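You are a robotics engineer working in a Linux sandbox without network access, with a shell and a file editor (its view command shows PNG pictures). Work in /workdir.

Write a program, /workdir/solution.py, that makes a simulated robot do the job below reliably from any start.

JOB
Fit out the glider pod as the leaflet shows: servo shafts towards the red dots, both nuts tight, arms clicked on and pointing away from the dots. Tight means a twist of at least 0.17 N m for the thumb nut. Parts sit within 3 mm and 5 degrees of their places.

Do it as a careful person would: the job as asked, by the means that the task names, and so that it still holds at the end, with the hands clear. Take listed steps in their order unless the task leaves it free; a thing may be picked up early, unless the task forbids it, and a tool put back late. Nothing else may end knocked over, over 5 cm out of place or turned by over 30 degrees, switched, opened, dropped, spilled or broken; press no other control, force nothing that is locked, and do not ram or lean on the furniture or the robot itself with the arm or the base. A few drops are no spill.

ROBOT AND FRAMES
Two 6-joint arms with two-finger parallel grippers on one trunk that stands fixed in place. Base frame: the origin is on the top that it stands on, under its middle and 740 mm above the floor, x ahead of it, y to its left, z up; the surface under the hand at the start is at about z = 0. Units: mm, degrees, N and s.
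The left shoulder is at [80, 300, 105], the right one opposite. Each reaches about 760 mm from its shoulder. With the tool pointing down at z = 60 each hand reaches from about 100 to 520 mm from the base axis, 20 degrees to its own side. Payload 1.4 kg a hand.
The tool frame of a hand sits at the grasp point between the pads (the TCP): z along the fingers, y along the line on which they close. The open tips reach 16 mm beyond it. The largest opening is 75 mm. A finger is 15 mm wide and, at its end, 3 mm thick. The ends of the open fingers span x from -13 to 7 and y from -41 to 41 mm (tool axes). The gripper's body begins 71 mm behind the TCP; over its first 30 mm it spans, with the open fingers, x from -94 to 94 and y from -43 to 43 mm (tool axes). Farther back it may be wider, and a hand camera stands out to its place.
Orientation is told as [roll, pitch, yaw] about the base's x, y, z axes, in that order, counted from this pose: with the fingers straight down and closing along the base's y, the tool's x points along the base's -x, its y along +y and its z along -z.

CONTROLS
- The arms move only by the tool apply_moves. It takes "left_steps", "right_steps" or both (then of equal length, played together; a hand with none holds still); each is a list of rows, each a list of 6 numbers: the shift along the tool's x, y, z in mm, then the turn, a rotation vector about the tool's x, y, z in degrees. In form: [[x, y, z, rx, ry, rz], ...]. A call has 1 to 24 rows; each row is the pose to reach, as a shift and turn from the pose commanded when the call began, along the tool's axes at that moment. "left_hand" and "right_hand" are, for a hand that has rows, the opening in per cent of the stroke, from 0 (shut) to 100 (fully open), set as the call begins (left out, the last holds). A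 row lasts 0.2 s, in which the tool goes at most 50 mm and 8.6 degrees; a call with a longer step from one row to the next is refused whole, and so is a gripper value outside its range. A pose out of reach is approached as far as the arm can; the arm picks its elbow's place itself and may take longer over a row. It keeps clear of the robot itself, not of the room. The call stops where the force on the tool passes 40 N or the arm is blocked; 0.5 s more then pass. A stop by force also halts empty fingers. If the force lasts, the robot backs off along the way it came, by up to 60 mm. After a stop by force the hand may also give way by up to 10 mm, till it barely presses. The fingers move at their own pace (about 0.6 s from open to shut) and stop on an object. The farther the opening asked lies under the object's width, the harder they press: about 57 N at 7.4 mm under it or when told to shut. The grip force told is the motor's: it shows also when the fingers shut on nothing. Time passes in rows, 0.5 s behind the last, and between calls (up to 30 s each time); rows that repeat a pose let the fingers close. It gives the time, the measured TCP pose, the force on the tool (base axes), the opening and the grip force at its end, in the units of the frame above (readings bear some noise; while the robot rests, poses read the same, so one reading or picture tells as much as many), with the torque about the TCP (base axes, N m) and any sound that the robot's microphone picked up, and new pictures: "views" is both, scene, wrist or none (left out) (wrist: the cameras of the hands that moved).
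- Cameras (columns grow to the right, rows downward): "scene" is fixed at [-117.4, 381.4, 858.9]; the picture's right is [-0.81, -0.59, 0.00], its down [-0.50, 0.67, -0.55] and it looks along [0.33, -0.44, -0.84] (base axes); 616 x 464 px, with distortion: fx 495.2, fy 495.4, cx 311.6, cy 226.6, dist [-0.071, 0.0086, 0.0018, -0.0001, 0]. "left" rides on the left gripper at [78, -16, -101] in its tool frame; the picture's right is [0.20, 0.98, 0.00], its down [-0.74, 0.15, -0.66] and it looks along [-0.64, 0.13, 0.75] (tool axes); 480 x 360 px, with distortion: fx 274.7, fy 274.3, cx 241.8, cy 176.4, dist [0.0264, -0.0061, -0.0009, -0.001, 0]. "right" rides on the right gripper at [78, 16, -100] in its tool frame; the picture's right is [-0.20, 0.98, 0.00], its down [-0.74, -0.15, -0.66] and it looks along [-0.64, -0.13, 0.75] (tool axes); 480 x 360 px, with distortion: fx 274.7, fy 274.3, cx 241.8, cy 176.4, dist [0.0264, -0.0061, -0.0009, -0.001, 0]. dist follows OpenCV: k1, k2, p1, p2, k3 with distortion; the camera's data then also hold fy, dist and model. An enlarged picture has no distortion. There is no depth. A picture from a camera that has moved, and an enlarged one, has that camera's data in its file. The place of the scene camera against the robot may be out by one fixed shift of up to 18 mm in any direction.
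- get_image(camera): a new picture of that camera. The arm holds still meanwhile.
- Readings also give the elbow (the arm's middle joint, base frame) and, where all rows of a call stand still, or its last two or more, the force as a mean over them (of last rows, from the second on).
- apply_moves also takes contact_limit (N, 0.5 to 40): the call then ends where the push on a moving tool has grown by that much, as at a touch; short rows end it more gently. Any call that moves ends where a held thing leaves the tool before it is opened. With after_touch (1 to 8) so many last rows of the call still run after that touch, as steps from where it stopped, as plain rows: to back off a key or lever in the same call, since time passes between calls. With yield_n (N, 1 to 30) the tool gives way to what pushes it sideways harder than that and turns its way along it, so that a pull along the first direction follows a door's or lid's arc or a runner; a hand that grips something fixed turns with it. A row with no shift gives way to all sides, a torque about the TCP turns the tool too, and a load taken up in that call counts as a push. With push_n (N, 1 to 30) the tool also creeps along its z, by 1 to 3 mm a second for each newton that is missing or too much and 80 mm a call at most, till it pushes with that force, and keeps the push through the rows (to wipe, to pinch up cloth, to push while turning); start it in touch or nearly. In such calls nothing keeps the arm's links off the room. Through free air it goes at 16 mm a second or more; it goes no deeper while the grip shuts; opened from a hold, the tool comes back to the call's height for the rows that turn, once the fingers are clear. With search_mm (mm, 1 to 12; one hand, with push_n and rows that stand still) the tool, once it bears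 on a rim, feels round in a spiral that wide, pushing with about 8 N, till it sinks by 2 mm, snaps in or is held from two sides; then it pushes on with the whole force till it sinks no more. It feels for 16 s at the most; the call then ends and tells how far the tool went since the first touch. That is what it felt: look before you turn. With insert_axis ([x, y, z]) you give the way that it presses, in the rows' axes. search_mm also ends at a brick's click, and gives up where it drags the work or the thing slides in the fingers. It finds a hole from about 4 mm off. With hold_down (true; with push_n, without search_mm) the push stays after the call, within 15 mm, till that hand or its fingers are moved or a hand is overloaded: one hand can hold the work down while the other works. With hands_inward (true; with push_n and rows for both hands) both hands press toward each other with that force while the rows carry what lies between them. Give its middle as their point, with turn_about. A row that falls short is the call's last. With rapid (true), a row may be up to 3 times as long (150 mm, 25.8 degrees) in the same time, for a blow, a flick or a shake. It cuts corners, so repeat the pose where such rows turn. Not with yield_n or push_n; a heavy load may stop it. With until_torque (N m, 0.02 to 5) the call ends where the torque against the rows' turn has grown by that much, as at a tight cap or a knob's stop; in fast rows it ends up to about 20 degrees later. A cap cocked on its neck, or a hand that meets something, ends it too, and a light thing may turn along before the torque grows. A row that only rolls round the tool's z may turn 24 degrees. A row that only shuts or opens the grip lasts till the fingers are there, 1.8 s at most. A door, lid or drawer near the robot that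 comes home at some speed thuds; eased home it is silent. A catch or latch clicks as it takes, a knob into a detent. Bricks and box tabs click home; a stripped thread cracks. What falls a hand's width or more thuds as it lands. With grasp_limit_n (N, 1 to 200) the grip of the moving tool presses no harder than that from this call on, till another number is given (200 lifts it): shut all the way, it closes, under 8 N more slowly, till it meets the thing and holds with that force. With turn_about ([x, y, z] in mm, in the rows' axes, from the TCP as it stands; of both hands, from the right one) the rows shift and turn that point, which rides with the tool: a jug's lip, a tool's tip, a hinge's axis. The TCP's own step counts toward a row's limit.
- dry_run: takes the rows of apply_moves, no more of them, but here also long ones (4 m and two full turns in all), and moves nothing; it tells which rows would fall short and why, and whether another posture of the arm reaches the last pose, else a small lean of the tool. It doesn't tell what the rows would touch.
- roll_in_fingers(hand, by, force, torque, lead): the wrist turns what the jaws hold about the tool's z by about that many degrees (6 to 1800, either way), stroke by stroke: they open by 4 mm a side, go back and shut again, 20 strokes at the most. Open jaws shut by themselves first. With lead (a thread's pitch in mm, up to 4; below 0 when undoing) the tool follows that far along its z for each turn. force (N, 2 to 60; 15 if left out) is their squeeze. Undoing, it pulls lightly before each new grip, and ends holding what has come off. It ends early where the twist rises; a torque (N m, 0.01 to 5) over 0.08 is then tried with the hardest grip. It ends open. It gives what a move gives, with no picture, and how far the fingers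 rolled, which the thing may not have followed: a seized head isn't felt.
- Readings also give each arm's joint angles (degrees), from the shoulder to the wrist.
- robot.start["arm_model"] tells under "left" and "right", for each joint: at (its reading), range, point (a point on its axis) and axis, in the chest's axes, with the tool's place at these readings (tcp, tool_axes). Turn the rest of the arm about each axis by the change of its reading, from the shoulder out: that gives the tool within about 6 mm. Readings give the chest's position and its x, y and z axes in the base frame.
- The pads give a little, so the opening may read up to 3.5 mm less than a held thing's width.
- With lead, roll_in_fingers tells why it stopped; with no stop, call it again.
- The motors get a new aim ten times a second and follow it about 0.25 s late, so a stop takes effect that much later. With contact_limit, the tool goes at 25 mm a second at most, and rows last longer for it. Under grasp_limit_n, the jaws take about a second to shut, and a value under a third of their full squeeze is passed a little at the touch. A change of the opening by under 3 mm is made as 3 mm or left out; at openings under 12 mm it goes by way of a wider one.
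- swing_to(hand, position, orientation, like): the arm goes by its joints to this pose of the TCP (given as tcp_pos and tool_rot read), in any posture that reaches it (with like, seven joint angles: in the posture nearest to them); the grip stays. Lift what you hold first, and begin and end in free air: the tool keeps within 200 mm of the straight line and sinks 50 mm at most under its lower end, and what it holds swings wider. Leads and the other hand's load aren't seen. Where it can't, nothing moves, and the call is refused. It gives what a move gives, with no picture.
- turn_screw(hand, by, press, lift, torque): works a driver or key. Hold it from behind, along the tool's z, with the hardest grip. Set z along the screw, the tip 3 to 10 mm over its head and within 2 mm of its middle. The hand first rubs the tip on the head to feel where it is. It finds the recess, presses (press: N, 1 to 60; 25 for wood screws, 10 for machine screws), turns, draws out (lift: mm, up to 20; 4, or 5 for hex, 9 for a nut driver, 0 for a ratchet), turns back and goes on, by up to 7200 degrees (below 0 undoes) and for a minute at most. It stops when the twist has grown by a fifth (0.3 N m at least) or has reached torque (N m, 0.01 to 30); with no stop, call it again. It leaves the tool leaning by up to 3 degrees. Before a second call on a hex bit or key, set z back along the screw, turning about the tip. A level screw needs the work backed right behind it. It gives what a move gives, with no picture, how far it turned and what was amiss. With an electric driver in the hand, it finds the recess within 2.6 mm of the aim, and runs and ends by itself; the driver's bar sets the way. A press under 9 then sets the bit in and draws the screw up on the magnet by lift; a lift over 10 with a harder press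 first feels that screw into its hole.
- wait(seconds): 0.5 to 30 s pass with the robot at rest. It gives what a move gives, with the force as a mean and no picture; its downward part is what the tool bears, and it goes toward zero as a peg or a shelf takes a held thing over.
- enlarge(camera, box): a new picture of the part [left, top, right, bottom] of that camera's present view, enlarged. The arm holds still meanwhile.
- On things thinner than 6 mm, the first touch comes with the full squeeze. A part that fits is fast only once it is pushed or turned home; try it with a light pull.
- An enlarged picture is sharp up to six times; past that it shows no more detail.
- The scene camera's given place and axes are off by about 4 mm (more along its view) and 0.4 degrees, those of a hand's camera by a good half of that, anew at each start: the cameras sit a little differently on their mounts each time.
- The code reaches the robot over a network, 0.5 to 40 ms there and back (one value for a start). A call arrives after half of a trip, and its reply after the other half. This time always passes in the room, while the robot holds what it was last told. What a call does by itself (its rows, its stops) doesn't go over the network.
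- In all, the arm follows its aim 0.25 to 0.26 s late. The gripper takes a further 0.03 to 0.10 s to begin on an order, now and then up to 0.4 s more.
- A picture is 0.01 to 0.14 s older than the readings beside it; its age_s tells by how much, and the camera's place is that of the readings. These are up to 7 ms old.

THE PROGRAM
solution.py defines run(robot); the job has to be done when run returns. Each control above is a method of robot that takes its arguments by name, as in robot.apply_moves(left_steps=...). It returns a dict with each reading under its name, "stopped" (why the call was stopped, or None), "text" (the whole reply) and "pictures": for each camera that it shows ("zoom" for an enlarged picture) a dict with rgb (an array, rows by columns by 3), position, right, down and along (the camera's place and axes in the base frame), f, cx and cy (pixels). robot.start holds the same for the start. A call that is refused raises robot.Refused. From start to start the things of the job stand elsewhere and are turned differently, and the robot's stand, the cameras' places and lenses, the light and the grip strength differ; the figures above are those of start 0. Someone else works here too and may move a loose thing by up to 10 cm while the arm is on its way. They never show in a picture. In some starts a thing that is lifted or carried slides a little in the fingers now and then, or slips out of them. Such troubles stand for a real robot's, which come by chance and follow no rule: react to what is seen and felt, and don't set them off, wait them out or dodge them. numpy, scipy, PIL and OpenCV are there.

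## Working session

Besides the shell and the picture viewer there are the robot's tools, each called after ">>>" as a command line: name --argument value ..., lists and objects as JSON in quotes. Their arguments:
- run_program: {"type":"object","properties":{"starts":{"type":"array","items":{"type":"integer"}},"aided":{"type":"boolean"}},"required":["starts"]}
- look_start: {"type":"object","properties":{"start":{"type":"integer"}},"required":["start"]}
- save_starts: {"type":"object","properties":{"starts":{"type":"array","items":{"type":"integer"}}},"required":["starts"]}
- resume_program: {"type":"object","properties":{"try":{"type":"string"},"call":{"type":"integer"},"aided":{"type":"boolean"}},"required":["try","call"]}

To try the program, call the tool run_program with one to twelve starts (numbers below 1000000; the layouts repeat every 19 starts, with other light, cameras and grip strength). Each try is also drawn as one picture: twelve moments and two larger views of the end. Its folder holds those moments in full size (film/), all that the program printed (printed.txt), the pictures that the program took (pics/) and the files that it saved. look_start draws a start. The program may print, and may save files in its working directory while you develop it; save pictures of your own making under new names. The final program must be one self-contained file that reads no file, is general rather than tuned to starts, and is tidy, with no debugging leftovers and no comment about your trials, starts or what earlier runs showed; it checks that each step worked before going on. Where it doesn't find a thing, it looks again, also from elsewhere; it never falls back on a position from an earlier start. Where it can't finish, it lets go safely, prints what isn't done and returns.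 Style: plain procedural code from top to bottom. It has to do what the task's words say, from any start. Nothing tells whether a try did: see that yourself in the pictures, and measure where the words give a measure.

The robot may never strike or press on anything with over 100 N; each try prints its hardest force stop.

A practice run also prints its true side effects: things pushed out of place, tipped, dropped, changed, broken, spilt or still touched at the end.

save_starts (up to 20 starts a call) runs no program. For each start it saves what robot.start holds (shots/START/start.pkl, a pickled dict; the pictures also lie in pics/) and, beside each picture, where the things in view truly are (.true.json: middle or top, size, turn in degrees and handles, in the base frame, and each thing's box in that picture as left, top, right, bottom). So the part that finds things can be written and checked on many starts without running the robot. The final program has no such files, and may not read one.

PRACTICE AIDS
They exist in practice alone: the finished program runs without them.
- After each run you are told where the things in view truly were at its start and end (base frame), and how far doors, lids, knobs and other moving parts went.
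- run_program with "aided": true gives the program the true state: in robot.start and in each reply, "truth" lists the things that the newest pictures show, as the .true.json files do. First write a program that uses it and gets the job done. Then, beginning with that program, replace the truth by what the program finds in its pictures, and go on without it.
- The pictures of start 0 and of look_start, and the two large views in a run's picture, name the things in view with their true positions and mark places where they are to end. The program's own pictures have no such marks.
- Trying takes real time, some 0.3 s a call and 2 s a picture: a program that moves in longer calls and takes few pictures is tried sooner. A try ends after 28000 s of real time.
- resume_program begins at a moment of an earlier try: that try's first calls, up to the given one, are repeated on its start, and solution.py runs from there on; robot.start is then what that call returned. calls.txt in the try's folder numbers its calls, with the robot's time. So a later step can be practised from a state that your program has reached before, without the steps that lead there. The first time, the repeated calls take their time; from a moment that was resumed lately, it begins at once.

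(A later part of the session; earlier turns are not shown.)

```bash
cd /workdir && cat src/f_handle.py
```

```text
# ---------------------------------------------------------------- choosing a grip

# For each kind: the tool's turn on it, its width there, the fingertips' height on it and how little that grip is liked.
GRIPS = {
    "servo": [(0, 20, 29.5, 0), (180, 20, 29.5, 1), (90, 54, 20, 3), (270, 54, 20, 3)],
    "frame": [(0, 56, -1, 0), (180, 56, -1, 0)],
    "nut": [(turn, 24, 4.5, 0) for turn in range(0, 360, 20)],
    "arm": [(0, 11.6, 4.5, 0), (180, 11.6, 4.5, 4)],
    "battery": [(0, 29, 19, 0), (180, 29, 19, 0), (90, 52, 19, 3), (270, 52, 19, 3)],
}
# For a tumbled thing's x, y and z axes: the point between pads that close along it, and its width there.
PINCHES = {
    "servo": [((0, 0, 28), 54), ((0, 0, 22), 20), ((-3, 0, 19.5), 39)],
    "nut": [((0, 0, 9.2), 24), ((0, 0, 9.2), 24), ((0, 0, 6.5), 13)],
    "arm": [((-10.5, 0, 8), 33), ((0, 0, 5), 11.6), ((0, 0, 5), 10)],
    "battery": [((0, 0, 14.5), 52), ((0, 0, 14.5), 29), ((0, 0, 14.5), 29)],
}
COUNTS = {"servo": 3, "frame": 1, "nut": 2, "arm": 3, "battery": 1}
HEIGHTS = {"servo": 46, "frame": 4, "nut": 13, "arm": 10, "battery": 29}
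DEPTHS = {"servo": 27, "frame": 17, "nut": 12.5, "arm": 4.5, "battery": 16}   # from the first touch to its place
SHUT, WIDEST = 3, 61   # under the one opening the fingers are empty, over the other they jam between the pod's sides
FLAT = ("nut", "arm", "battery")   # one view can't tell their depth from their tilt: both are kept unless they have slid
TURNS = {"servo": [0], "frame": [0, 180], "nut": range(0, 360, 20), "arm": [0], "battery": [0, 180]}


def goals(pod):
    """The leaflet's steps: each part's kind and its pose on the pod."""
    steps = [("servo", shifted(0, y, DECK - 27.1)) for y in POCKETS] + [("frame", shifted(z=DECK + 2.2, rz=90))]
    steps += [("nut", shifted(0, y, DECK + 6.1)) for y in STUDS] + [("arm", shifted(10.1, y, DECK + 14.5)) for y in POCKETS]
    return [(kind, pod @ pose) for kind, pose in steps + [("battery", shifted(0, BAY, DECK - 16, rz=90))]]


def grips_for(kind, spare):
    """The grips on an upright thing, with the fingers opened so many mm wider than it."""
    grips = []
    for turn, width, height, cost in GRIPS[kind]:
        for lean in [0, 12, -12, 24, -24, 34] + [-37] * (kind == "nut"):
            pose = shifted(z=height + 0.08 * abs(lean), rz=turn) @ shifted(ry=-lean) @ shifted(z=15) @ DOWN
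            grips.append(SimpleNamespace(pose=pose, lean=lean, width=width, opening=min(75, width + spare),
                                         over=HEIGHTS[kind] - height + 8, play=2, cost=cost + abs(lean) / 5))
    return sorted(grips, key=lambda grip: grip.cost)


def tumbled_grips(kind, lie, spare):
    """The grips that close along a level axis of a tumbled thing, with the pads' lowest corner under it."""
    pose, grips = at_rest(kind, lie.turn), []
    top = carried(pose, np.vstack(SHAPES[kind]))[:, 2].max()
    for axis, (point, width) in zip(pose[:3, :3].T, PINCHES[kind]):
        x, y, z = carried(pose, point)
        tips, heading = max(0.8, z - 7), np.degrees(np.arctan2(axis[1], axis[0]))
        for turn in (heading - 90, heading + 90) if abs(axis[2]) < 0.1 else ():
            for lean in (0, 15, -15, 25, -25, 34, -34, 42, 50):
                tool = shifted(x, y, tips, rz=turn) @ shifted(ry=-lean) @ DOWN @ shifted(-np.clip(lean / 6, -4.4, 4.4), 0, -15)
                grips.append(SimpleNamespace(pose=inv(pose) @ tool, lean=lean, width=width, opening=min(75, width + spare),
                                             over=top - tips + 8, play=7, cost=abs(lean) / 10 + width / 20))
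    return grips


def touches(thing):
    """The ways to set the shut fingers' tips on top of a thing."""
    x, y, _ = carried(thing.pose, CENTRES[thing.kind])
    top = carried(thing.pose, np.vstack(SHAPES[thing.kind]))[:, 2].max()
    return [SimpleNamespace(pose=inv(thing.pose) @ shifted(x, y, top, rz=turn) @ shifted(ry=-lean) @ shifted(z=15) @ DOWN,
                            lean=lean, width=0, opening=4, over=15, cost=abs(lean) / 10)
            for turn in range(0, 360, 30) for lean in (0, 20, -20, -38)]


def reaches(hand, tool, lift, margin):
    return solve(hand, raised(tool, lift), margin) is not None and solve(hand, tool, margin + 1) is not None


def allowed(job, hand, tool, grip):
    """Tells whether the robot would take the open fingers down to this pose and a little past it, with its other arm out of the way."""
    if min(norm(tool[:2, 3] - place) for place in [(0, 0)] + [one.points[0, :2] for one in job.hands]) > 240:
        return True
    park_other(job, hand)
    if abs(hand.width - grip.opening) > 3 and not hand.held:
        travel(job, hand, lifted(hand, true_tool(hand)), grip.opening)
    over, near, end = lifted(hand, tool), solve(hand, raised(tool, grip.over), 0), solve(hand, shifted(-2, 0, -2) @ tool, 0)
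    return all(joints is not None for joints in (over, near, end)) and passable(
        job, hand, [*np.linspace(hand.joints, over, 7)[1:], *np.linspace(over, near, 4)[1:], end])


def pick_cost(job, hand, thing, pose, grip, margin=2.5, most=np.inf):
    """How awkward it is to take the thing at this pose with this grip; infinite where it can't be done, or passes the most."""
    tool, points = pose @ grip.pose, hand_points(grip.opening)
    points, rear = carried(tool, points), carried(tool, points[points[:, 2] < -20])
    low = points[points[:, 2] < 10]
    clutter = max(0, 5 - on_map(job.free_distance, low).min()) if len(low) else 0
    eye = carried(raised(tool, grip.over), CAMERA_PLACE[hand.name])
    unseen = behind(carried(pose, OUTLINES[thing.kind][:, :3]), eye, solids_at("pod", job.pod.pose)).mean() if pose[2, 3] < 30 else 0
    cost = 0.5 * clutter + 0.6 * np.clip((on_map(job.wide_heights, rear) - rear[:, 2]).max(), 0, 10) + 8 * unseen
    if rear[:, 2].min() < 1.5 or cost > most or not reaches(hand, tool, grip.over, margin):
        return np.inf
    room = clearance(job, points, thing)
    cost += 0.8 * max(0, 10 - room)
    return grip.cost + cost if room > 1 and cost <= most and allowed(job, hand, tool, grip) else np.inf


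def fitting_pose(job, hand, thing, goal, grip, margin=2.5):
    """The goal, turned as the thing's shape allows, that this hand and grip reach best; or None."""
    if thing.kind == "nut" and grip.lean or thing.kind == "servo" and grip.width > 20:
        return None
    poses = [goal @ shifted(rz=turn) for turn in TURNS[thing.kind]]
    poses.sort(key=lambda pose: abs(wrapped(yaw_of(pose @ grip.pose @ DOWN) - bearing(hand, goal[:3, 3]))))
    tool = poses[0] @ grip.pose
    if reaches(hand, tool, max(DEPTHS[thing.kind] + 6, grip.over), margin) and clearance(job, carried(tool, BODY)) > 5:
        return poses[0]
    return None


def free_places(job, thing, middle):
    """Places on the table with room for the thing; those near a middle and with room to spare come first."""
    places = np.array([(x, y, 0) for x in range(90, 480, 15) for y in range(-420, 421, 15)], float)
    room = np.minimum(on_map(job.free_distance, places) - (27 if thing.kind in ("nut", "arm") else 37),
                      clearances(job, places + (0, 0, 10), thing) - 42)
    chosen = []
    for k in np.argsort(norm(places - middle, axis=1) - 1.5 * np.minimum(room, 25)):
        if room[k] > 0 and all(norm(places[k] - other) > 40 for other in chosen):
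            chosen.append(places[k])
    return chosen


def failures(job, hand, tool):
    """How often this hand has failed with the part when it came from this side."""
    return sum(other is hand and norm(as_step(inv(tool) @ pose)[3:]) < 11 for other, pose in job.tried)


def ranked(job, thing, pose, grips, most=np.inf):
    """The cost, hand and grip of all that can take the thing at this pose, the best first; what has failed counts less."""
    holds = [(pick_cost(job, hand, thing, pose, grip, most=most) + 3 * failures(job, hand, pose @ grip.pose), hand, grip)
             for hand in job.hands for grip in grips]
    return sorted((one for one in holds if one[0] < np.inf), key=lambda one: one[0])


def put_downs(job, thing, holds, turn, places):
    """The ways to take the thing by one of these holds and set it down at one of the places with this turn from upright."""
    resting = at_rest(thing.kind, turn)
    for place in places:
        for cost, hand, grip in holds:
            for roll in (0, 45, -45, 70, -70, 95, -95):
                pose = shifted(*place, rz=bearing(hand, place) + roll - yaw_of(resting @ grip.pose @ DOWN)) @ resting
                if pick_cost(job, hand, thing, pose, grip, 4, 2.9) < np.inf:
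                    yield SimpleNamespace(thing=thing, hand=hand, grip=grip, pose=pose, aim="stop", cost=cost + 20)


def plan_turn(job, thing, spare):
    """How to turn a tumbled thing toward upright; failing that, how to bring it where there is room, or the other hand gets it."""
    grips, after = tumbled_grips(thing.kind, thing.lie, spare), thing.lie.after
    turning = [grip for grip in grips if carried(at_rest(thing.kind, after) @ grip.pose, hand_points(75))[:, 2].min() > -1.5]
    places, passing = free_places(job, thing, thing.pose[:3, 3]), None
    spins = range(0, 360, 30) if thing.kind == "nut" and tilt_of(thing.pose) < 1 else [0]   # upside down, it is alike from all sides
    for pose in [thing.pose @ shifted(rz=spin) for spin in spins]:
        for way in put_downs(job, thing, ranked(job, thing, pose, turning, 3), after, places):
            thing.pose = pose
            return way
    holds = ranked(job, thing, thing.pose, grips)
    holds = [next(one for one in holds if one[1] is hand) for hand in job.hands if any(one[1] is hand for one in holds)]
    for way in put_downs(job, thing, holds, thing.lie.turn, places):
        if any(put_downs(job, thing, ranked(job, thing, way.pose, turning, 1.5), after, places)):
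            return way
        if not passing and len(holds) == 1 and any(hand is not way.hand for _, hand, _ in ranked(job, thing, way.pose, grips, 1.5)):
            passing = way
    return passing


def plan_carry(job, thing, goal, spare):
    """How to bring an upright thing to the goal; failing that, to where it can be gripped for that, or at least more easily."""
    grips = grips_for(thing.kind, spare)
    holds = ranked(job, thing, thing.pose, grips)
    for cost, hand, grip in holds:
        pose = fitting_pose(job, hand, thing, goal, grip)
        if pose is not None:
            return SimpleNamespace(thing=thing, hand=hand, grip=grip, pose=pose, aim="fit", cost=cost)
    if thing.kind == "frame":
        return None
    plain, passing = [grip for grip in grips if not grip.lean], None
    fitting = [(hand, grip) for hand in job.hands for grip in plain if fitting_pose(job, hand, thing, goal, grip, 4) is not None]
    places = free_places(job, thing, (thing.pose[:3, 3] + goal[:3, 3]) / 2 - (60, 0, 0))
    for way in put_downs(job, thing, holds[:3], (0, 0, 0), places):
        if any(pick_cost(job, hand, thing, way.pose, grip, 7, 3) < 3.5 for hand, grip in fitting):
            return way
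        if not passing and holds[0][0] > 3 and any(pick_cost(job, way.hand, thing, way.pose, grip, 7, 1) < 2 for grip in plain):
            passing = way
    return passing


def plan_drag(job, thing):
    """How to draw a thing that the fingers can't get round over the table, into the open."""
    centre, corners = carried(thing.pose, CENTRES[thing.kind]) * (1, 1, 0), carried(thing.pose, np.vstack(SHAPES[thing.kind]))
    holds, least = ranked(job, thing, thing.pose, touches(thing)), min(3, clearance(job, corners, thing) - 1)
    for place in free_places(job, thing, centre):
        shifts = np.linspace(0, place - centre, 8)[1:]
        open_way = clearance(job, np.vstack([corners + shift for shift in shifts]), thing) > least
        if 25 < norm(place - centre) < 130 and open_way and not on_map(job.heights, centre + shifts[3:]).any():
            for cost, hand, grip in holds[:6]:
                if all(pick_cost(job, hand, thing, shifted(*shift) @ thing.pose, grip) < np.inf for shift in shifts[::3]):
                    return SimpleNamespace(thing=thing, hand=hand, grip=grip, pose=shifted(*place - centre) @ thing.pose,
                                           aim="drag", cost=cost + 60)
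    return None


def plan(job, thing, goal):
    """How to go on with the thing: hand, grip, the pose to bring it to, and whether that is to fit, stop or drag it there."""
    for spare, cost in ((19, 0), (9, 10)):
        way = plan_turn(job, thing, spare) if thing.lie and thing.lie.after else plan_carry(job, thing, goal, spare)
        if way:
            way.cost += cost
            return way
    on_table = thing.lie or thing.kind in LIES and thing.pose[2, 3] < 6
    return plan_drag(job, thing) if on_table and thing.state == "loose" else None


# ---------------------------------------------------------------- picking up and putting down

def middle_of(thing):
    return carried(thing.pose, (0, 0, 0.7 * HEIGHTS[thing.kind]))


def find_tumbled(view, thing):
    """Corrects a tumbled thing's pose across the line of sight. Tells whether it is where it was thought to be."""
    if not shows(view, middle_of(thing)):
        return True
    one = aligned(ballots_for([view], thing.kind)[0], thing.kind, thing.pose)
    if one.share < 0.4 or norm(one.pose[:3, 3] - thing.pose[:3, 3]) > 8:
        return False
    thing.pose = one.pose
    return True


def find_again(job, hand, thing):
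    """Looks closely at a loose thing and corrects its pose. Tells whether it is where it was thought to be."""
    views = look(job, hand, middle_of(thing), 75 if thing.kind == "frame" else 38)
    if thing.lie:
        return find_tumbled(views[1], thing)
    guesses = [(thing.pose, 4), (thing.pose, 8)]
    for one in spot_anywhere(job, views[0], thing.kind):
        turn = yaw_of(inv(one.pose) @ thing.pose)
        if apart(one.pose, thing.pose) < 15 and (thing.kind == "nut" or abs(turn) < 15):
            guesses.append((levelled(one.pose) @ shifted(rz=turn if thing.kind == "nut" else 0), 2))
    fits = [fit(views, OUTLINES[thing.kind], guess, (5, 5, 4, 0.05, 0.05, 8), reach, solids_at(thing.kind, guess))
            for guess, reach in guesses]
    best = max(fits, key=lambda one: one.hits)
    if best.share > KNOWN[thing.kind] and best.hits > 0.5 * len(OUTLINES[thing.kind]):
        thing.pose, thing.state, thing.score = settled(views[1], thing.kind, best.pose), "loose", np.inf
        return True
    forget(job, thing)
    return False


def find_held(hand, views):
    """Corrects how the held thing sits in the fingers, down which it may have slid. Tells whether it is there."""
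    thing = hand.held
    views = [SimpleNamespace(**{**vars(view), "hidden": None}) for view in views]
    pivot = inv(thing.in_hand) @ shifted(z=10)
    tries = [(0, (3, 0.6, 3, 0.7, 4, 0.7), 2.5, 4)]
    if thing.kind in FLAT:
        tries = [(0, (1, 1, 0.02, 0.1, 0.05, 4), 2.5, 1.2), (0, (3, 1, 3, 0.3, 4, 4), 3, 4)]
    best, needed = None, KNOWN[thing.kind] - 0.16
    for sunk, spread, reach, shift in tries + [(sunk, (4, 1, 4, 1, 8, 4), 6, 20) for sunk in (0, 6)]:
        guess = raised(thing.pose, -sunk)
        one = fit(views, OUTLINES[thing.kind], guess, spread, reach, solids_at(thing.kind, guess), pivot)
        if one.share > needed and norm(one.pose[:3, 3] - thing.pose[:3, 3]) < shift:
            best, needed = one.pose, one.share + 0.2
    if best is not None:
        thing.pose, thing.in_hand = best, inv(true_tool(hand)) @ best
    return best is not None


def holding(hand, grip):
    return grip.width - 5 < hand.width < grip.width + 3


def hover(job, hand, tool, grip):
    """Takes the other arm out of the way and this open hand high over a pose. Tells whether it got there."""
    park_other(job, hand)
    calibrate(hand)
    return travel(job, hand, lifted(hand, tool), grip.opening)


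def come_near(job, hand, tool, grip):
    """Takes the fingers to just above what they are to grip at this pose. Tells whether they got there."""
    over = solve(hand, raised(tool, grip.over), 1)
    return over is not None and follow(job, hand, between(hand, hand.joints, over))


def grasp(job, hand, tool, grip):
    """Lowers the fingers to this pose and shuts them, anew if they end too high or too low. Tells whether they hold."""
    glide(job, hand, raised(tool, 5), 8)
    for _ in range(4):
        glide(job, hand, tool, 3)
        if norm(true_tool(hand)[:3, 3] - tool[:3, 3]) > grip.play + 3:
            break
        stand(job, hand, 1, 0)
        found = holding(hand, grip)
        if found and abs(true_tool(hand)[2, 3] - tool[2, 3]) < grip.play:
            return True
        stand(job, hand, 1, grip.opening)
        if not found:
            break
    rise(job, hand, grip.over + 6)
    return False


def approach(job, way):
    """Brings the fingers close over the thing, by sight. Tells whether it is there."""
    thing, hand, grip = way.thing, way.hand, way.grip
    if not hover(job, hand, thing.pose @ grip.pose, grip):
        return False
    _, down, depth = carried(inv(true_tool(hand) @ hand.mount), middle_of(thing))
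    if abs(down) < 0.52 * depth and not thing.lie and not find_again(job, hand, thing):
        return False
    for _ in range(3):
        if not come_near(job, hand, thing.pose @ grip.pose, grip) or not find_again(job, hand, thing):
            return False
        if apart(true_tool(hand), thing.pose @ grip.pose) < 3:
            return True
    return False


def drag(job, way):
    """Presses lightly on the thing and draws it over the table."""
    thing, hand = way.thing, way.hand
    if approach(job, way):
        strike_off(job, thing)
        glide(job, hand, thing.pose @ way.grip.pose, 3)
        push(job, hand, 4)
        tool, thing.pose = true_tool(hand), way.pose
        end = shifted(*(way.pose @ way.grip.pose - tool)[:2, 3]) @ tool
        glide(job, hand, end, 6, push_n=4, insert_axis=(-tool[2, :3]).tolist())
        ease_off(job, hand)
        rise(job, hand, way.grip.over)


def pick(job, way):
    """Takes the thing and lifts it a little. Tells whether the hand holds it."""
    thing, hand, grip = way.thing, way.hand, way.grip
    if not approach(job, way):
        return False
    way.origin, tool = thing.pose, thing.pose @ grip.pose
    if not grasp(job, hand, tool, grip):
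        return False
    strike_off(job, thing)
    thing.state, thing.in_hand, hand.held = "held", inv(true_tool(hand)) @ thing.pose, thing
    thing.in_hand[1, 3] = inv(grip.pose)[1, 3]   # the fingers have centred it
    if thing.lie and not thing.lie.after:
        thing.lie = None
    gripped_at = true_tool(hand)[2, 3]
    glide(job, hand, raised(tool, grip.over + 2), 6)
    if true_tool(hand)[2, 3] < gripped_at + 4:   # it is fast to something
        let_go(job, hand, grip)
        return False
    return holding(hand, grip) and (bool(thing.lie) or find_held(hand, look(job, hand, middle_of(thing), 45)))


def let_go(job, hand, grip):
    """Opens the fingers and takes them up off the thing."""
    if hand.held:
        hand.held.state, hand.held = "loose", None
    stand(job, hand, 1, min(grip.width + 12, WIDEST))
    above = raised(true_tool(hand), grip.over + 8)
    for _ in range(3):
        glide(job, hand, above, 6)
        if true_tool(hand)[2, 3] > above[2, 3] - 6:
            break


def swing_down(job, hand):
    """Lets a servo arm that stands on its tip swing between lightly shut fingers, till its hub is on the table."""
    pose, path = hand.held.pose, [true_tool(hand)]
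    hub, tip = carried(pose, [(0, 0, 5), (-27, 0, 8)])
    for angle in range(12, 73, 12):   # the hand leans less as it sinks
        shift = carried(turned_about(tip, angle * pose[:3, 1]), hub) - hub - (0, 0, 3)
        path.append(shifted(*shift) @ turned_about(hub, -0.4 * angle * pose[:3, 1]) @ path[0])
    stand(job, hand, 3, 0, grasp_limit_n=3)
    trace(job, hand, path, 3)
    stand(job, hand, 1, hand.width + 8, grasp_limit_n=200)


def put_down(job, way, pose):
    """Sets the held thing down at this pose, unless the hand lands on something first. Tells whether it is upright there."""
    thing, hand = way.thing, way.hand
    if not travel(job, hand, solve(hand, raised(pose @ way.grip.pose, way.grip.over), 0.5)) or hand.width < SHUT:
        return False
    if not thing.lie:
        find_held(hand, look(job, hand, middle_of(thing), 45))
    tool = pose @ inv(thing.in_hand)
    if not glide(job, hand, raised(tool, 5), 6) and hand.width < SHUT:
        return False
    glide(job, hand, raised(tool, -4), 2)
    if true_tool(hand)[2, 3] > tool[2, 3] + 4 and pose is not way.origin:
        set_heights(job, np.maximum(job.heights, 5.0 * footprint(pose, np.full(3, 10))))   # this place isn't chosen again
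        rise(job, hand, way.grip.over)
        return False
    if thing.kind == "arm" and pose[2, 0] > 0.9:
        swing_down(job, hand)
    let_go(job, hand, way.grip)
    if thing.lie:
        return False
    thing.pose = levelled(thing.pose)
    return find_again(job, hand, thing)
```

```bash
cd /workdir && cat src/g_fit.py src/h_main.py
```

```text
# ---------------------------------------------------------------- fitting the parts

PITCH, TIGHT = 0.8, 0.3   # of the thumb nuts, in mm and N m
# How far over its place a part stands when the fingers have brought it in, how far at most, and the push that gets it there.
ENTERED = {"servo": (1.8, 6, 10), "frame": (1.8, 5, 10), "nut": (6.5, 7.5, 6), "arm": (2.2, 2.2, 8), "battery": (2, 6, 10)}


def line_up(job, hand, pose):
    """Brings the held thing down to a pose close over the pod, by sight of both. Tells whether it could see them."""
    located, thing = False, hand.held
    stops = [shifted(z=height) for height in (8, 4, 2, 0, 0, 0)]
    if thing.kind == "frame":   # it hides the pod, which is therefore looked at from beside
        stops.insert(0, shifted(-55, 0, 10))
    for stop in stops:
        glide(job, hand, stop @ pose @ inv(thing.in_hand), 8)
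        views = look(job, hand, middle_of(thing), 45)
        if not find_held(hand, views):
            return False
        located |= relocate(job, views)
        miss = as_step(inv(pose) @ thing.pose)
        if stop[2, 3] < 4 and norm(miss[:2]) < 0.6 and abs(miss[3:]).max() < 0.6:
            break
    return located


def height_over(way):
    return way.thing.pose[2, 3] - way.pose[2, 3]


def snapped(job):
    """Tells whether a servo arm was heard to snap on, and not to pop off after that."""
    sounds = " ".join(job.heard)
    return max(sounds.rfind("snap"), sounds.rfind("click")) > sounds.rfind("pop")


def enter(job, way):
    """Lowers the part into its place, feeling for it where it keeps landing on a rim. Tells whether it went in."""
    hand, kind = way.hand, way.thing.kind
    snug, slack, force = ENTERED[kind]
    for attempt in range(5):
        if not holding(hand, way.grip) or not line_up(job, hand, raised(way.pose, DEPTHS[kind] + 2)):
            return False
        job.heard = []
        rise(job, hand, snug - 5.5 - height_over(way), 2.5)
        if height_over(way) > snug:
            push(job, hand, force)
        if height_over(way) > slack and attempt:
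            push(job, hand, force, search_mm=4)
        ease_off(job, hand)
        if snapped(job) and kind == "arm" or height_over(way) < slack:
            return holding(hand, way.grip)
        rise(job, hand, DEPTHS[kind] + 12 - height_over(way), 4)
    return False


def click_on(job, way):
    """Pushes the arm down its shaft till it snaps, if need be with the fingers higher up on it. Tells whether it stays snapped."""
    hand = way.hand
    hand.held, way.thing.state = None, "loose"
    for higher in (0, 3, 4.5, 3):
        if higher:
            glide(job, hand, raised(way.pose, higher) @ way.grip.pose, 2)
            stand(job, hand, 1, 0)
        for force, options in ((14, {}), (20, {}), (8, {"search_mm": 3}), (20, {}), (27, {})):
            if not snapped(job) and holding(hand, way.grip):
                push(job, hand, force, **options)
        ease_off(job, hand)
        stand(job, hand, 1, way.grip.width + 12)
        if snapped(job):
            return True
    return False


def roll_range(hand, tool):
    """How far the tool can roll from this pose, backward and forward."""
    limits = []
    for step in (-5, 5):
        angle = 0
        while abs(angle) < 80 and solve(hand, tool @ shifted(rz=angle + step), 3) is not None:
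            angle += step
        limits.append(angle)
    return limits


def roll_of(hand, tool):
    return yaw_of(inv(tool) @ true_tool(hand))


def roll_to(job, hand, tool, angle, **options):
    """Rolls about the axis of this pose to an angle from it. Tells whether it got there."""
    start = roll_of(hand, tool)
    angles = np.linspace(start, angle, int(abs(angle - start) / 7) + 2)[1:]
    path = [solve(hand, tool @ shifted(rz=one), 0) for one in angles]
    return follow(job, hand, [joints for joints in path if joints is not None], **options)


def twist(job, hand, turn):
    """Rolls the tool by a few degrees. Gives the torque against it."""
    return act(job, hand, [(0, 0, 0, 0, 0, turn)] * 4)[hand.name + "_moment"][2]


def screw_down(job, way):
    """Turns the nut that the hand holds on its stud, stroke by stroke. Tells whether it got tight."""
    hand, height = way.hand, height_over(way)
    back, forth = roll_range(hand, raised(way.pose, height / 2) @ way.grip.pose)
    hand.held, way.thing.state, idle = None, "loose", []
    for _ in range(3600 // (forth - back) + 2):
        tool = raised(way.pose, height) @ way.grip.pose
        start = roll_of(hand, tool)
        free = roll_to(job, hand, raised(tool, -1), forth, until_torque=0.15)
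        if free:
            idle.append(twist(job, hand, 1))
        while not free and roll_of(hand, tool) < forth and holding(hand, way.grip):
            if twist(job, hand, 3) > np.median(idle or [0.1]) + TIGHT:
                return True
        height = max(0, height - PITCH * (roll_of(hand, tool) - start) / 360)
        stand(job, hand, 1, way.grip.width + 10)
        roll_to(job, hand, tool, back)
        glide(job, hand, tool @ shifted(rz=back))
        stand(job, hand, 1, 0)
        if not holding(hand, way.grip):
            break
    return False


def in_place(job, hand, thing, goal):
    """Looks how a part lies on the pod, if need be from several sides. Tells whether that is as it should."""
    play, tilt = 1.5 if thing.kind == "battery" else 0.1, 0.1 if thing.kind in FLAT else 2
    tool = true_tool(hand)
    for turn in (0, 25, -25):
        if turn and not travel(job, hand, lifted(hand, tool @ shifted(rz=turn))):
            continue
        thing.pose = goal
        views = look(job, hand, carried(goal, (0, 0, HEIGHTS[thing.kind])), 45)
        relocate(job, views)
        fits = [fit(views, OUTLINES[thing.kind], goal, (play, play, 3, tilt, tilt, 3), reach, solids_of(job.things)) for reach in (3, 1.5)]
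        one = max(fits, key=lambda fitted: fitted.hits)
        thing.pose, miss = one.pose, as_step(inv(goal) @ one.pose)
        if one.share > KNOWN[thing.kind] - 0.05 and norm(miss[:2]) < 2.8 and abs(miss[2]) < 2.2 and abs(miss[3:]).max() < 4:
            return True
    return False


def tighten_again(job, way):
    """Takes hold of a nut on its stud anew and turns it on. Tells whether it is tight and in its place."""
    thing, hand, tool = way.thing, way.hand, way.pose @ way.grip.pose
    if not hover(job, hand, tool, way.grip) or not come_near(job, hand, raised(tool, 5), way.grip):
        return False
    relocate(job, look(job, hand, middle_of(thing), 45))
    thing.pose = raised(way.pose, np.clip(height_over(way), 0, 6))
    if not grasp(job, hand, thing.pose @ way.grip.pose, way.grip):
        return False
    tight = screw_down(job, way)
    let_go(job, hand, way.grip)
    return in_place(job, hand, thing, way.pose) and tight


def install(job, way):
    """Takes the held part to the pod and makes it fast. Tells whether it is in its place."""
    thing, hand = way.thing, way.hand
    over = lifted(hand, raised(way.pose, DEPTHS[thing.kind] + 14) @ inv(thing.in_hand), 0)
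    if not travel(job, hand, over) or not enter(job, way):
        return False
    fast = screw_down(job, way) if thing.kind == "nut" else click_on(job, way) if thing.kind == "arm" else True
    let_go(job, hand, way.grip)
    if in_place(job, hand, thing, way.pose) and fast:
        return True
    return thing.kind == "nut" and (tighten_again(job, way) or tighten_again(job, way))


# ---------------------------------------------------------------- the job

def choose(job, kind, goal):
    """The best way to bring a loose part of this kind to the goal; where there is none, it looks around anew."""
    for turned in (6, -10, 14, None):
        loose = [thing for thing in job.things if thing.kind == kind and thing.state == "loose"]
        doubtful = [thing for thing in job.things if thing.kind == kind and thing.state == "doubtful"]
        for things in ([thing for thing in loose if apart(thing.pose, goal) < 20], loose, doubtful):
            ways = [way for way in (plan(job, thing, goal) for thing in things) if way]
            if ways:
                return min(ways, key=lambda way: way.cost)
        if turned is not None:
            for hand in job.hands:
                views = survey(job, hand, turned)
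                map_table(job, views)
                search(job, hand, kind, views)
    raise Unfinished("no %s is to be found within reach" % kind)


def empty_hand(job, way):
    """Sets down what is still in the fingers, or forgets what has left them."""
    thing, hand = way.thing, way.hand
    if hand.held and hand.width > SHUT:
        ease_off(job, hand)
        if thing.kind == "arm" and not thing.lie:   # it is safer on the table than on its holder's thin peg
            spares = put_downs(job, thing, [(0, hand, way.grip)], (0, 0, 0), free_places(job, thing, thing.pose[:3, 3]))
            way.origin = next((spare.pose for spare in spares), way.origin)
    for _ in range(2):
        if hand.held and hand.width > SHUT:
            put_down(job, way, way.origin)
    if hand.held and hand.width > SHUT:
        raise Unfinished("the %s can't be set down" % thing.kind)
    if hand.held:
        forget(job, thing)
        hand.held = None


def fit_part(job, kind, goal):
    """Brings one part to its place, by stops on the table where it needs another grip. Gives the way that did it."""
    job.tried = []
    for _ in range(16):
        way = job.way = choose(job, kind, goal)
        attempt = way.hand, way.thing.pose @ way.grip.pose
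        if way.aim == "drag":
            drag(job, way)
        elif not pick(job, way):
            job.tried.append(attempt)
        elif way.aim == "fit":
            if install(job, way):
                way.thing.state = "fitted"
                return way
            job.tried.append(attempt)
        elif put_down(job, way, way.pose):
            continue
        empty_hand(job, way)
        look_around(job, way.hand, way.thing)
    raise Unfinished("the %s doesn't go into its place" % kind)


def fit_out(job):
    """Takes the leaflet's steps in their order, and looks at the end whether all that shows is still in its place."""
    ways = []
    for kind, goal in goals(job.pod.pose):
        ways.append(fit_part(job, kind, goal))
        nuts = [way for way in ways if way.thing.kind == "nut"]
        if kind == "nut" and len(nuts) == len(STUDS):   # the frame settles under the second nut, which may slacken the first
            if not tighten_again(job, nuts[0]) and not tighten_again(job, nuts[0]):
                raise Unfinished("the first nut doesn't stay tight")
            nuts[0].thing.state = "fitted"
    for way in ways[len(POCKETS):-1]:
        if not hover(job, way.hand, way.pose @ way.grip.pose, way.grip) or not in_place(job, way.hand, way.thing, way.pose):
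            way.thing.state = "loose"
    if any(way.thing.state != "fitted" for way in ways):
        raise Unfinished("not all parts are seen to have stayed in their places")


def new_job(robot):
    return SimpleNamespace(
        robot=robot, hands=[new_hand(robot.start, name) for name in ("left", "right")], things=[], heard=[], tried=[], way=None,
        shown=np.zeros((len(LEVELS), *MAP_SHAPE), bool), clear=np.zeros((len(LEVELS), *MAP_SHAPE), bool),
        bright=np.zeros(MAP_SHAPE, bool), leaflet_distance=np.full(MAP_SHAPE, 500.0))


def run(robot):
    job = new_job(robot)
    try:
        take_stock(job)
        fit_out(job)
        print("The pod is fitted out.")
    except (Unfinished, robot.Refused) as trouble:
        fitted = [thing.kind for thing in job.things if thing.state == "fitted"]
        missing = ["%s (%d)" % (kind, count - fitted.count(kind)) for kind, count in COUNTS.items() if fitted.count(kind) < count]
        print("Stopped: %s. Not fitted: %s." % (trouble, ", ".join(missing)))
    for hand in job.hands:
        try:
            if hand.held:
                empty_hand(job, job.way)
            park(job, hand)
        except (Unfinished, robot.Refused) as trouble:
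            print("The %s hand stays where it is: %s." % (hand.name, trouble))
```

```bash
cd /workdir && cat src/d_motion.py src/x_dev.py src/x_exp.py
```

```text
# ---------------------------------------------------------------- moving

CLEAR_HEIGHT = 98   # over everything on the table but the leaflet
FIXTURES = [solid((-50, 50), (-50, 50), (0, 100)), solid((-25, 25), (-25, 25), (0, 900)),
            solid((0, 110), (250, 350), (0, 110)), solid((0, 110), (-350, -250), (0, 110))]
BODY = np.array([(x, y, -71) for x in np.linspace(-94, 6, 5) for y in (-43, 0, 43)]   # the gripper, its camera and the wrist
                + [(x, y, z) for x, z in ((30, -105), (60, -100), (84, -93), (100, -108), (-130, -140)) for y in (-30, 0, 30)])
CELL, MAP_CORNER, MAP_SHAPE = 4.0, np.array([-40.0, -640.0]), (200, 320)
LEVELS = np.arange(0, 90, 10)
BOX = np.array([(x, y, z) for x in (-1, 0, 1) for y in (-1, 1) for z in (-1, 1)])


class Unfinished(Exception):
    """The job can't be carried on."""


def cells_of(points):
    return np.round((np.asarray(points)[..., :2] - MAP_CORNER) / CELL).astype(np.int32)


def on_map(grid, points):
    cells = np.clip(cells_of(points), 0, np.array(MAP_SHAPE) - 1)
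    return grid[cells[..., 0], cells[..., 1]]


def footprint(pose, half):
    """The cells of the map under a solid."""
    corners = cv2.convexHull(np.ascontiguousarray(cells_of(carried(pose, BOX * half))[:, ::-1]))
    return cv2.fillConvexPoly(np.zeros(MAP_SHAPE, np.uint8), corners, 1) > 0


def widened(grid, margin):
    return cv2.dilate(grid, cv2.getStructuringElement(cv2.MORPH_ELLIPSE, (2 * round(margin / CELL) + 1,) * 2))


def solids_of(things):
    return [one for thing in things if thing.state != "doubtful" for one in solids_at(thing.kind, thing.pose)]


def hand_points(width, held=None):
    """Points all over the gripper and what it holds, in the tool frame."""
    corners = np.vstack([finger_sections(width, side)[:-1] for side in (-1, 1)])
    points = [BODY, corners.reshape(-1, 3), (corners[:, :2] + corners[:, 2:]).reshape(-1, 3) / 2]
    if held:
        points += [carried(pose, BOX * half) for pose, half in solids_at(held.kind, held.in_hand)]
    return np.vstack(points)


def clearances(job, points, apart_from=None):
    """How far each of these points is from the things, the robot's fixed parts and the leaning leaflet."""
    least = on_map(job.leaflet_distance, points - 0.45 * points[:, 2:] * (1, 0, 0))
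    for pose, half in FIXTURES + solids_of(t for t in job.things if t is not apart_from and t.state != "held"):
        beyond = abs(carried(inv(pose), points)) - half
        least = np.minimum(least, norm(np.maximum(beyond, 0), axis=1) + np.minimum(beyond.max(1), 0))
    return least


def clearance(job, points, apart_from=None):
    return clearances(job, points, apart_from).min()


def act(job, hand, rows, opening=None, **options):
    """One call of apply_moves; the opening is in mm."""
    if opening is not None:
        options[hand.name + "_hand"] = float(np.clip(opening / 0.75, 0, 100))
    options[hand.name + "_steps"] = [[float(value) for value in row] for row in rows]
    reply = job.robot.apply_moves(**options)
    take_readings(hand, reply)
    job.heard += [line for line in reply["text"].splitlines() if line.strip().startswith("heard")]
    return reply


def stand(job, hand, rows, opening=None, **options):
    return act(job, hand, np.zeros((rows, 6)), opening, **options)


def trace(job, hand, corners, pace, opening=None, **options):
    """Goes from the first of these poses, where it is, through the others, at most so many mm a row. Tells whether it got to their end."""
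    poses = corners[:1]
    for corner in corners[1:]:
        last, step = poses[-1], as_step(inv(poses[-1]) @ corner)
        count = int(max(norm(step[:3]) / pace, norm(step[3:]) / 7.2)) + 1
        poses += [last @ shifted(*step * (k + 1) / count) for k in range(count)]
    for first in range(0, len(poses) - 1, 24):
        rows = [as_step(inv(poses[first]) @ pose) for pose in poses[first + 1:first + 25]]
        if act(job, hand, rows, opening, **options)["stopped"]:
            return False
    return True


def glide(job, hand, target, pace=12, **options):
    """Takes the true tool straight to a near pose."""
    return trace(job, hand, [true_tool(hand), target], pace, **options)


def rise(job, hand, height, pace=6):
    """Takes the tool straight up, or with a height below 0 down."""
    return glide(job, hand, raised(true_tool(hand), height), pace)


def push(job, hand, force, **options):
    """Presses straight down with this force."""
    return stand(job, hand, 8, push_n=force, insert_axis=(-true_tool(hand)[2, :3]).tolist(), **options)


def ease_off(job, hand):
    """Takes the push off what the tool bears on."""
    for _ in range(6):
        force = stand(job, hand, 2)[hand.name + "_ft_force"][2]
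        if force < 3:
            break
        rise(job, hand, force, 4)


def follow(job, hand, path, opening=None, pace=48, **options):
    """Goes through joint angles row by row."""
    return trace(job, hand, [chain(hand, joints)[0] for joints in [hand.joints] + path], pace, opening, **options)


def passable(job, hand, path):
    """Asks the robot, which keeps its arms off itself and off each other, whether it would go through these joint angles."""
    picked = [path[k] for k in np.unique(np.linspace(0, len(path) - 1, 24).round().astype(int))]
    rows = [as_step(inv(chain(hand, hand.joints)[0]) @ chain(hand, joints)[0]).tolist() for joints in picked]
    return "fall short" not in job.robot.dry_run(**{hand.name + "_steps": rows})["text"]


def lifted(hand, pose, height=CLEAR_HEIGHT):
    """The joint angles over a pose with hand and load above a height.

    The tool leans out where the wrist needs it, and fingers that point at the arm's base are drawn back from it.
    """
    outward = shifted(rz=bearing(hand, pose[:3, 3]))[:3, 0]
    points, way = hand_points(hand.width, hand.held), outward * max(0, -pose[:3, 2] @ outward) + (0, 0, 1)
    for lean in range(0, 60, 5):
        leaned = turned_about(carried(pose, (0, 0, 35)), lean * np.cross(outward, (0, 0, 1))) @ pose
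        joints = solve(hand, shifted(*way * max(0, height - carried(leaned, points)[:, 2].min())) @ leaned, 1.5)
        if joints is not None:
            return joints
    return None


def posed(hand, joints):
    posture = chain(hand, joints)
    return true_pose(hand, posture, posture[0])


def between(hand, start, end):
    """Joint angles row by row from one posture to another, with a soft start and end."""
    poses = [chain(hand, start + (end - start) * share)[0] for share in np.linspace(0, 1, 7)]
    steps = np.array([as_step(inv(a) @ b) for a, b in zip(poses, poses[1:])])
    count = int(6 * max(norm(steps[:, :3], axis=1).max() / 34, norm(steps[:, 3:], axis=1).max() / 6.2)) + 1
    shares = np.linspace(0, 1, count + 1)[1:]
    return [start + (end - start) * (share - 0.04 * np.sin(2 * np.pi * share)) for share in shares]


def route(job, hand, end):
    """Joint angles row by row: those that lead up, and those that lead across by the freest way and down to the end."""
    points, best = hand_points(75, hand.held), None
    for height, drawn_in in ((0, False), (0, True), (25, False), (25, True)):
        ends = [lifted(hand, posed(hand, joints), CLEAR_HEIGHT + height) for joints in (hand.joints, end)]
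        if ends[1] is None:
            continue
        if ends[0] is None:   # at the edge of its range, the arm is lifted from the shoulder
            ends[0] = hand.joints - (0, 18, 0, 0, 0, 0)
        if drawn_in:
            ends[1:1] = [np.r_[joints[0], 0, 100, 70, 90, joints[5]] for joints in ends]
        across = [joints for a, b in zip(ends, ends[1:]) for joints in between(hand, a, b)]
        room = min(clearance(job, carried(posed(hand, joints), points)) for joints in across)
        if best is None or room > best[0] + 3:
            best = room, between(hand, hand.joints, ends[0]), across + between(hand, ends[-1], end)
        if room > 12:
            break
    if best is None:
        raise Unfinished("the %s arm finds no way" % hand.name)
    return best[1:]


def terrain(job):
    """The least height at which a load passes each place."""
    heights = job.heights
    for pose, half in FIXTURES + solids_of(thing for thing in job.things if thing.state != "held"):
        heights = np.maximum(heights, footprint(pose, half) * carried(pose, BOX * half)[:, 2].max())
    return widened(heights, 12) + 14


def tracks(hand, heights, start, end):
    """Level tracks from one place to another, each by way of a third; short ones over the bare table come first."""
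    price, found = 0.2 + np.clip((widened(heights, 16) - 20) / 45, 0, 1), []
    for turn in range(-40, 101, 5):
        for radius in range(200, 501, 30):
            corners = np.array([start, carried(shifted(*hand.points[0], rz=-hand.side * turn), (radius, 0, 0))[:2], end])
            lengths = np.r_[0, np.cumsum(norm(np.diff(corners, axis=0), axis=1))]
            along = np.linspace(0, lengths[-1], int(lengths[-1] / 14) + 2)
            track = np.array([np.interp(along, lengths, values) for values in corners.T]).T
            found.append((on_map(price, track).mean() * lengths[-1], track))
    return [track for _, track in sorted(found, key=lambda one: one[0])]


def low_route(job, hand, end):
    """Joint angles row by row that take a load to the end as low as may be, where a fall would do no harm; or None."""
    heights, points = terrain(job), hand_points(hand.width, hand.held)
    ranked = tracks(hand, heights, true_tool(hand)[:2, 3], posed(hand, end)[:2, 3])
    for track in (ranked[k] for k in (0, 2, 5, 10, 20, 40)):
        poses = [posed(hand, joints) for joints in np.linspace(hand.joints, end, len(track))]
        poses = [shifted(*place, rz=bearing(hand, place) - bearing(hand, pose[:3, 3])) @ shifted(*-pose[:3, 3]) @ pose
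                 for pose, place in zip(poses, track)]
        needs = [(on_map(heights, there) - there[:, 2]).max() for there in (carried(pose, points) for pose in poses)]
        path = [lifted(hand, raised(pose, need), 0) for pose, need in zip(poses, maximum_filter1d(needs, 3))] + [end]
        if all(joints is not None and clearance(job, carried(posed(hand, joints), points)) > 6 for joints in path[:-1]):
            if passable(job, hand, path):
                return path
    return None


def travel(job, hand, end, opening=None):
    """Takes the arm to these joint angles; the fingers move once they are clear. Tells whether it got there."""
    if end is None:
        return False
    low = hand.held and low_route(job, hand, end)
    if low:
        return follow(job, hand, low, pace=24)
    up, onward = route(job, hand, end)
    if opening is None or len(up) < 2 and abs(up[0] - hand.joints).max() < 1:
        return follow(job, hand, up + onward, opening)
    return follow(job, hand, up) and follow(job, hand, onward, opening)


def station(hand, inward, radius, height, roll):
    """The joint angles with the fingers down, by their bearing from the arm's base and their roll, both counted inward."""
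    wrist = shifted(*hand.points[0][:2], height, rz=-hand.side * inward) @ shifted(radius + 44, rz=-hand.side * roll)
    return lifted(hand, wrist @ shifted(-44) @ DOWN)


def park(job, hand):
    end = station(hand, -25, 190, 145, 0)
    if end is not None and abs(hand.joints - end).max() > 8:
        travel(job, hand, end)


def park_other(job, hand):
    park(job, job.hands[hand is job.hands[0]])


import pickle,time,sys,os
np.set_printoptions(precision=2,suppress=True,linewidth=200)
VIEWS=[];NCALL=[0];LAST={};FITS=[]
def say(*a): print(*[('%.2f'%x if isinstance(x,float) else x) for x in a],file=LOG,flush=True)
LOG=open('log.txt','w')
class Spy:
    def __init__(s,r): s.r=r;s.start=r.start;s.Refused=r.Refused
    def __getattr__(s,n):
        def f(**k):
            NCALL[0]+=1;rep=getattr(s.r,n)(**k)
            if 'truth' in rep and rep['truth']: LAST['truth']=rep['truth']
            if 't' in rep: LAST['reply']={a:b for a,b in rep.items() if a!='pictures'}
            extra=[l for l in rep['text'].split('\n') if not l.strip().startswith(('t:','left_','right_','chest','left joints allow','right joints allow','stops so far')) and l.strip()] if 't' in rep else []
            if rep.get('stopped') or extra: say('  #%d'%NCALL[0],n,'STOP' if rep.get('stopped') else '',rep.get('stopped') or '',' | '.join(extra)[:500])
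            return rep
        return f
_look=look
def look(*a,**k):
    v=_look(*a,**k);VIEWS.append([SimpleNamespace(**{**vars(x),'rgb':None,'channels':None,'hand':x.hand.name,'hidden':cv2.imencode('.png',x.hidden.astype(np.uint8))[1]}) for x in v])
    for x in v: x.index=len(VIEWS)-1
    return v
_fit=fit
def fit(views,outline,guess,spread,reach,solids=(),pivot=np.eye(4)):
    f=_fit(views,outline,guess,spread,reach,solids,pivot);who=sys._getframe(1).f_code.co_name
    if who not in('<listcomp>','spot','<genexpr>'):
        say('    v%d'%views[0].index,who,'sh',float(f.share),f.hits,as_step(inv(guess@pivot)@f.pose@pivot))
        FITS.append(dict(view=views[0].index,who=who,cams=[v.camera for v in views],outline=outline,guess=guess,spread=spread,reach=reach,solids=list(solids),pivot=pivot,pose=f.pose))
    return f
def dump(job):
    r=job.robot;job.robot=None;pickle.dump((VIEWS,FITS,job),open('views.pkl','wb'));job.robot=r
def checkpoint(job,*more):
    r=job.robot;job.robot=None;pickle.dump((job,more),open('ck_%d.pkl'%NCALL[0],'wb'));job.robot=r;say('CK',NCALL[0])
def restore(robot,run,call):
    job,more=pickle.load(open('/workdir/runs/%s/ck_%d.pkl'%(run,call),'rb'));job.robot=Spy(robot);NCALL[0]=call
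    if 'left_tcp_pos' in robot.start: [take_readings(h,robot.start) for h in job.hands]
    return (job,*more)
def state(hand,tag='',goal=None):
    r=LAST['reply'];h=hand.name
    say('  #%d'%NCALL[0],tag,'' if goal is None else as_step(inv(goal)@true_tool(hand)@(hand.held.in_hand if hand.held else np.eye(4))),'F',np.array(r[h+'_ft_force']),'M',np.array(r[h+'_moment']),'w',r[h+'_gripper_width'],r[h+'_grasp_force'],'t',r['t'])
def truth(name):
    for t in LAST.get('truth',[]):
        if name in t['name']: say('     truth',t['name'],t['centre'],t['yaw'],t['tilt'],t['foot_top_z'])
def spy(name,after):
    f=globals()[name]
    def g(*a,**k):
        r=f(*a,**k);after(r,*a,**k);return r
    globals()[name]=g
spy('twist',lambda r,job,hand,turn: say('    twist',turn,r,hand.width))
spy('choose',lambda w,job,kind,goal: say('WAY #%d'%NCALL[0],kind,w.hand.name,w.grip.width,w.grip.lean,{'fit':True,'stop':False,'drag':'drag'}[w.aim],'o%d'%w.grip.opening,w.thing.pose[:3,3],float(yaw_of(w.thing.pose)),'' if not w.thing.lie else 'TURN' if abs(w.pose[2,:3]-w.thing.pose[2,:3]).max()>0.01 else 'MOVE'))
spy('pick',lambda r,job,w: state(w.hand,'pick %s'%r))
spy('line_up',lambda r,job,h,p: state(h,'lined %s'%r,p))
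spy('push',lambda r,job,h,f,**k: state(h,'push %s %s'%(f,k or ''),LAST.get('goal',np.eye(4))))
spy('enter',lambda r,job,w: state(w.hand,'enter %s'%r,w.pose))
spy('screw_down',lambda r,job,w: say('  screw',r))
spy('click_on',lambda r,job,w: state(w.hand,'click %s'%r,LAST['goal']@w.grip.pose))
spy('tighten_again',lambda r,job,w: say('  again',r))
_stand=stand
def stand(job,hand,rows,opening=None,**k):
    z=true_tool(hand)[2,3];r=_stand(job,hand,rows,opening,**k);fr=sys._getframe(1)
    if fr.f_code.co_name=='grasp' and opening==0: say('    shut dz',float(z-fr.f_locals['tool'][2,3]),as_step(inv(fr.f_locals['tool'])@true_tool(hand))[:3],hand.width)
    return r
spy('come_near',lambda r,job,h,tool,g: state(h,'near %s %s'%(r,h.joints),raised(tool,g.over)))
_glide=glide
def glide(job,hand,target,*a,**k):
    r=_glide(job,hand,target,*a,**k)
    if sys._getframe(1).f_code.co_name=='grasp' and norm(true_tool(hand)[:3,3]-target[:3,3])>3: state(hand,'  off %s'%hand.joints,target)
    return r
spy('in_place',lambda r,job,h,t,g: say('  in_place',r,as_step(inv(g)@t.pose)))
spy('survey',lambda r,job,h,*a: say('  survey',h.name))
spy('take_stock',lambda r,job: (say('stock',[(t.kind+'?'*(t.state=='doubtful'),*np.round(t.pose[:2,3]).astype(int).tolist()) for t in job.things]),checkpoint(job)))
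spy('fit_part',lambda r,job,k,g: (job.__dict__.setdefault('done',[]).append(r),checkpoint(job)))
_install=install
def install(job,way): LAST['goal']=way.pose;return _install(job,way)
_new_job=new_job
def new_job(robot):
    if RESUME:
        job=restore(robot,*RESUME)[0];job.heard=[]
    else: job=_new_job(Spy(robot))
    LAST['job']=job;return job
_take_stock=take_stock
def take_stock(job):
    if not RESUME: _take_stock(job)
_fit_part=fit_part
def fit_part(job,kind,goal):
    for w in getattr(job,'done',[]):
        if w.thing.kind==kind and apart(w.pose,goal)<15: return w
    return _fit_part(job,kind,goal)
_tighten_again=tighten_again
def tighten_again(job,way): return any(w.thing.kind=='arm' for w in getattr(job,'done',[])) or _tighten_again(job,way)
_run=run
def run(robot):
    try: _run(robot)
    except Exception:
        import traceback;say(traceback.format_exc());print('CRASH',traceback.format_exc()[-300:])
    finally: dump(LAST['job']);say('END',NCALL[0])

spy('low_route',lambda p,job,h,end: say('  low', None if p is None else ' '.join('%d'%carried(posed(h,j),hand_points(h.width,h.held))[:,2].min() for j in p)))
spy('look_around',lambda r,job,h,p: (say('  around',[(t.kind+'?'*(t.state=='doubtful')+'~'*bool(t.lie),*np.round(t.pose[:3,3]).astype(int).tolist()) for t in job.things if t.state!='fitted']),checkpoint(job)))

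_passable=passable
def passable(job,hand,path):
    r=_passable(job,hand,path)
    if not r and sys._getframe(1).f_code.co_name=='low_route': say('  impassable')
    return r
def lie_text(one): return '%s sh %.2f at %s'%('up' if one.lie is None else tuple(int(x) for x in one.lie.turn),one.share,one.pose[:3,3].round())
_lie_at=lie_at
def lie_at(views,kind,point):
    one=_lie_at(views,kind,point);LAST['lie']=lie_text(one);say('    lie',sys._getframe(1).f_code.co_name,len(views),kind,LAST['lie']);return one
_find_tumbled=find_tumbled
def find_tumbled(view,thing):
    p=thing.pose;r=_find_tumbled(view,thing);say('    tumbled v%d'%view.index,r,thing.pose[:3,3]-p[:3,3]);return r
spy('put_down',lambda r,job,w,p: state(w.hand,'put %s at %s'%(r,p[:3,3].round())))
spy('drag',lambda r,job,w: state(w.hand,'dragged to %s'%w.pose[:3,3].round()))
```

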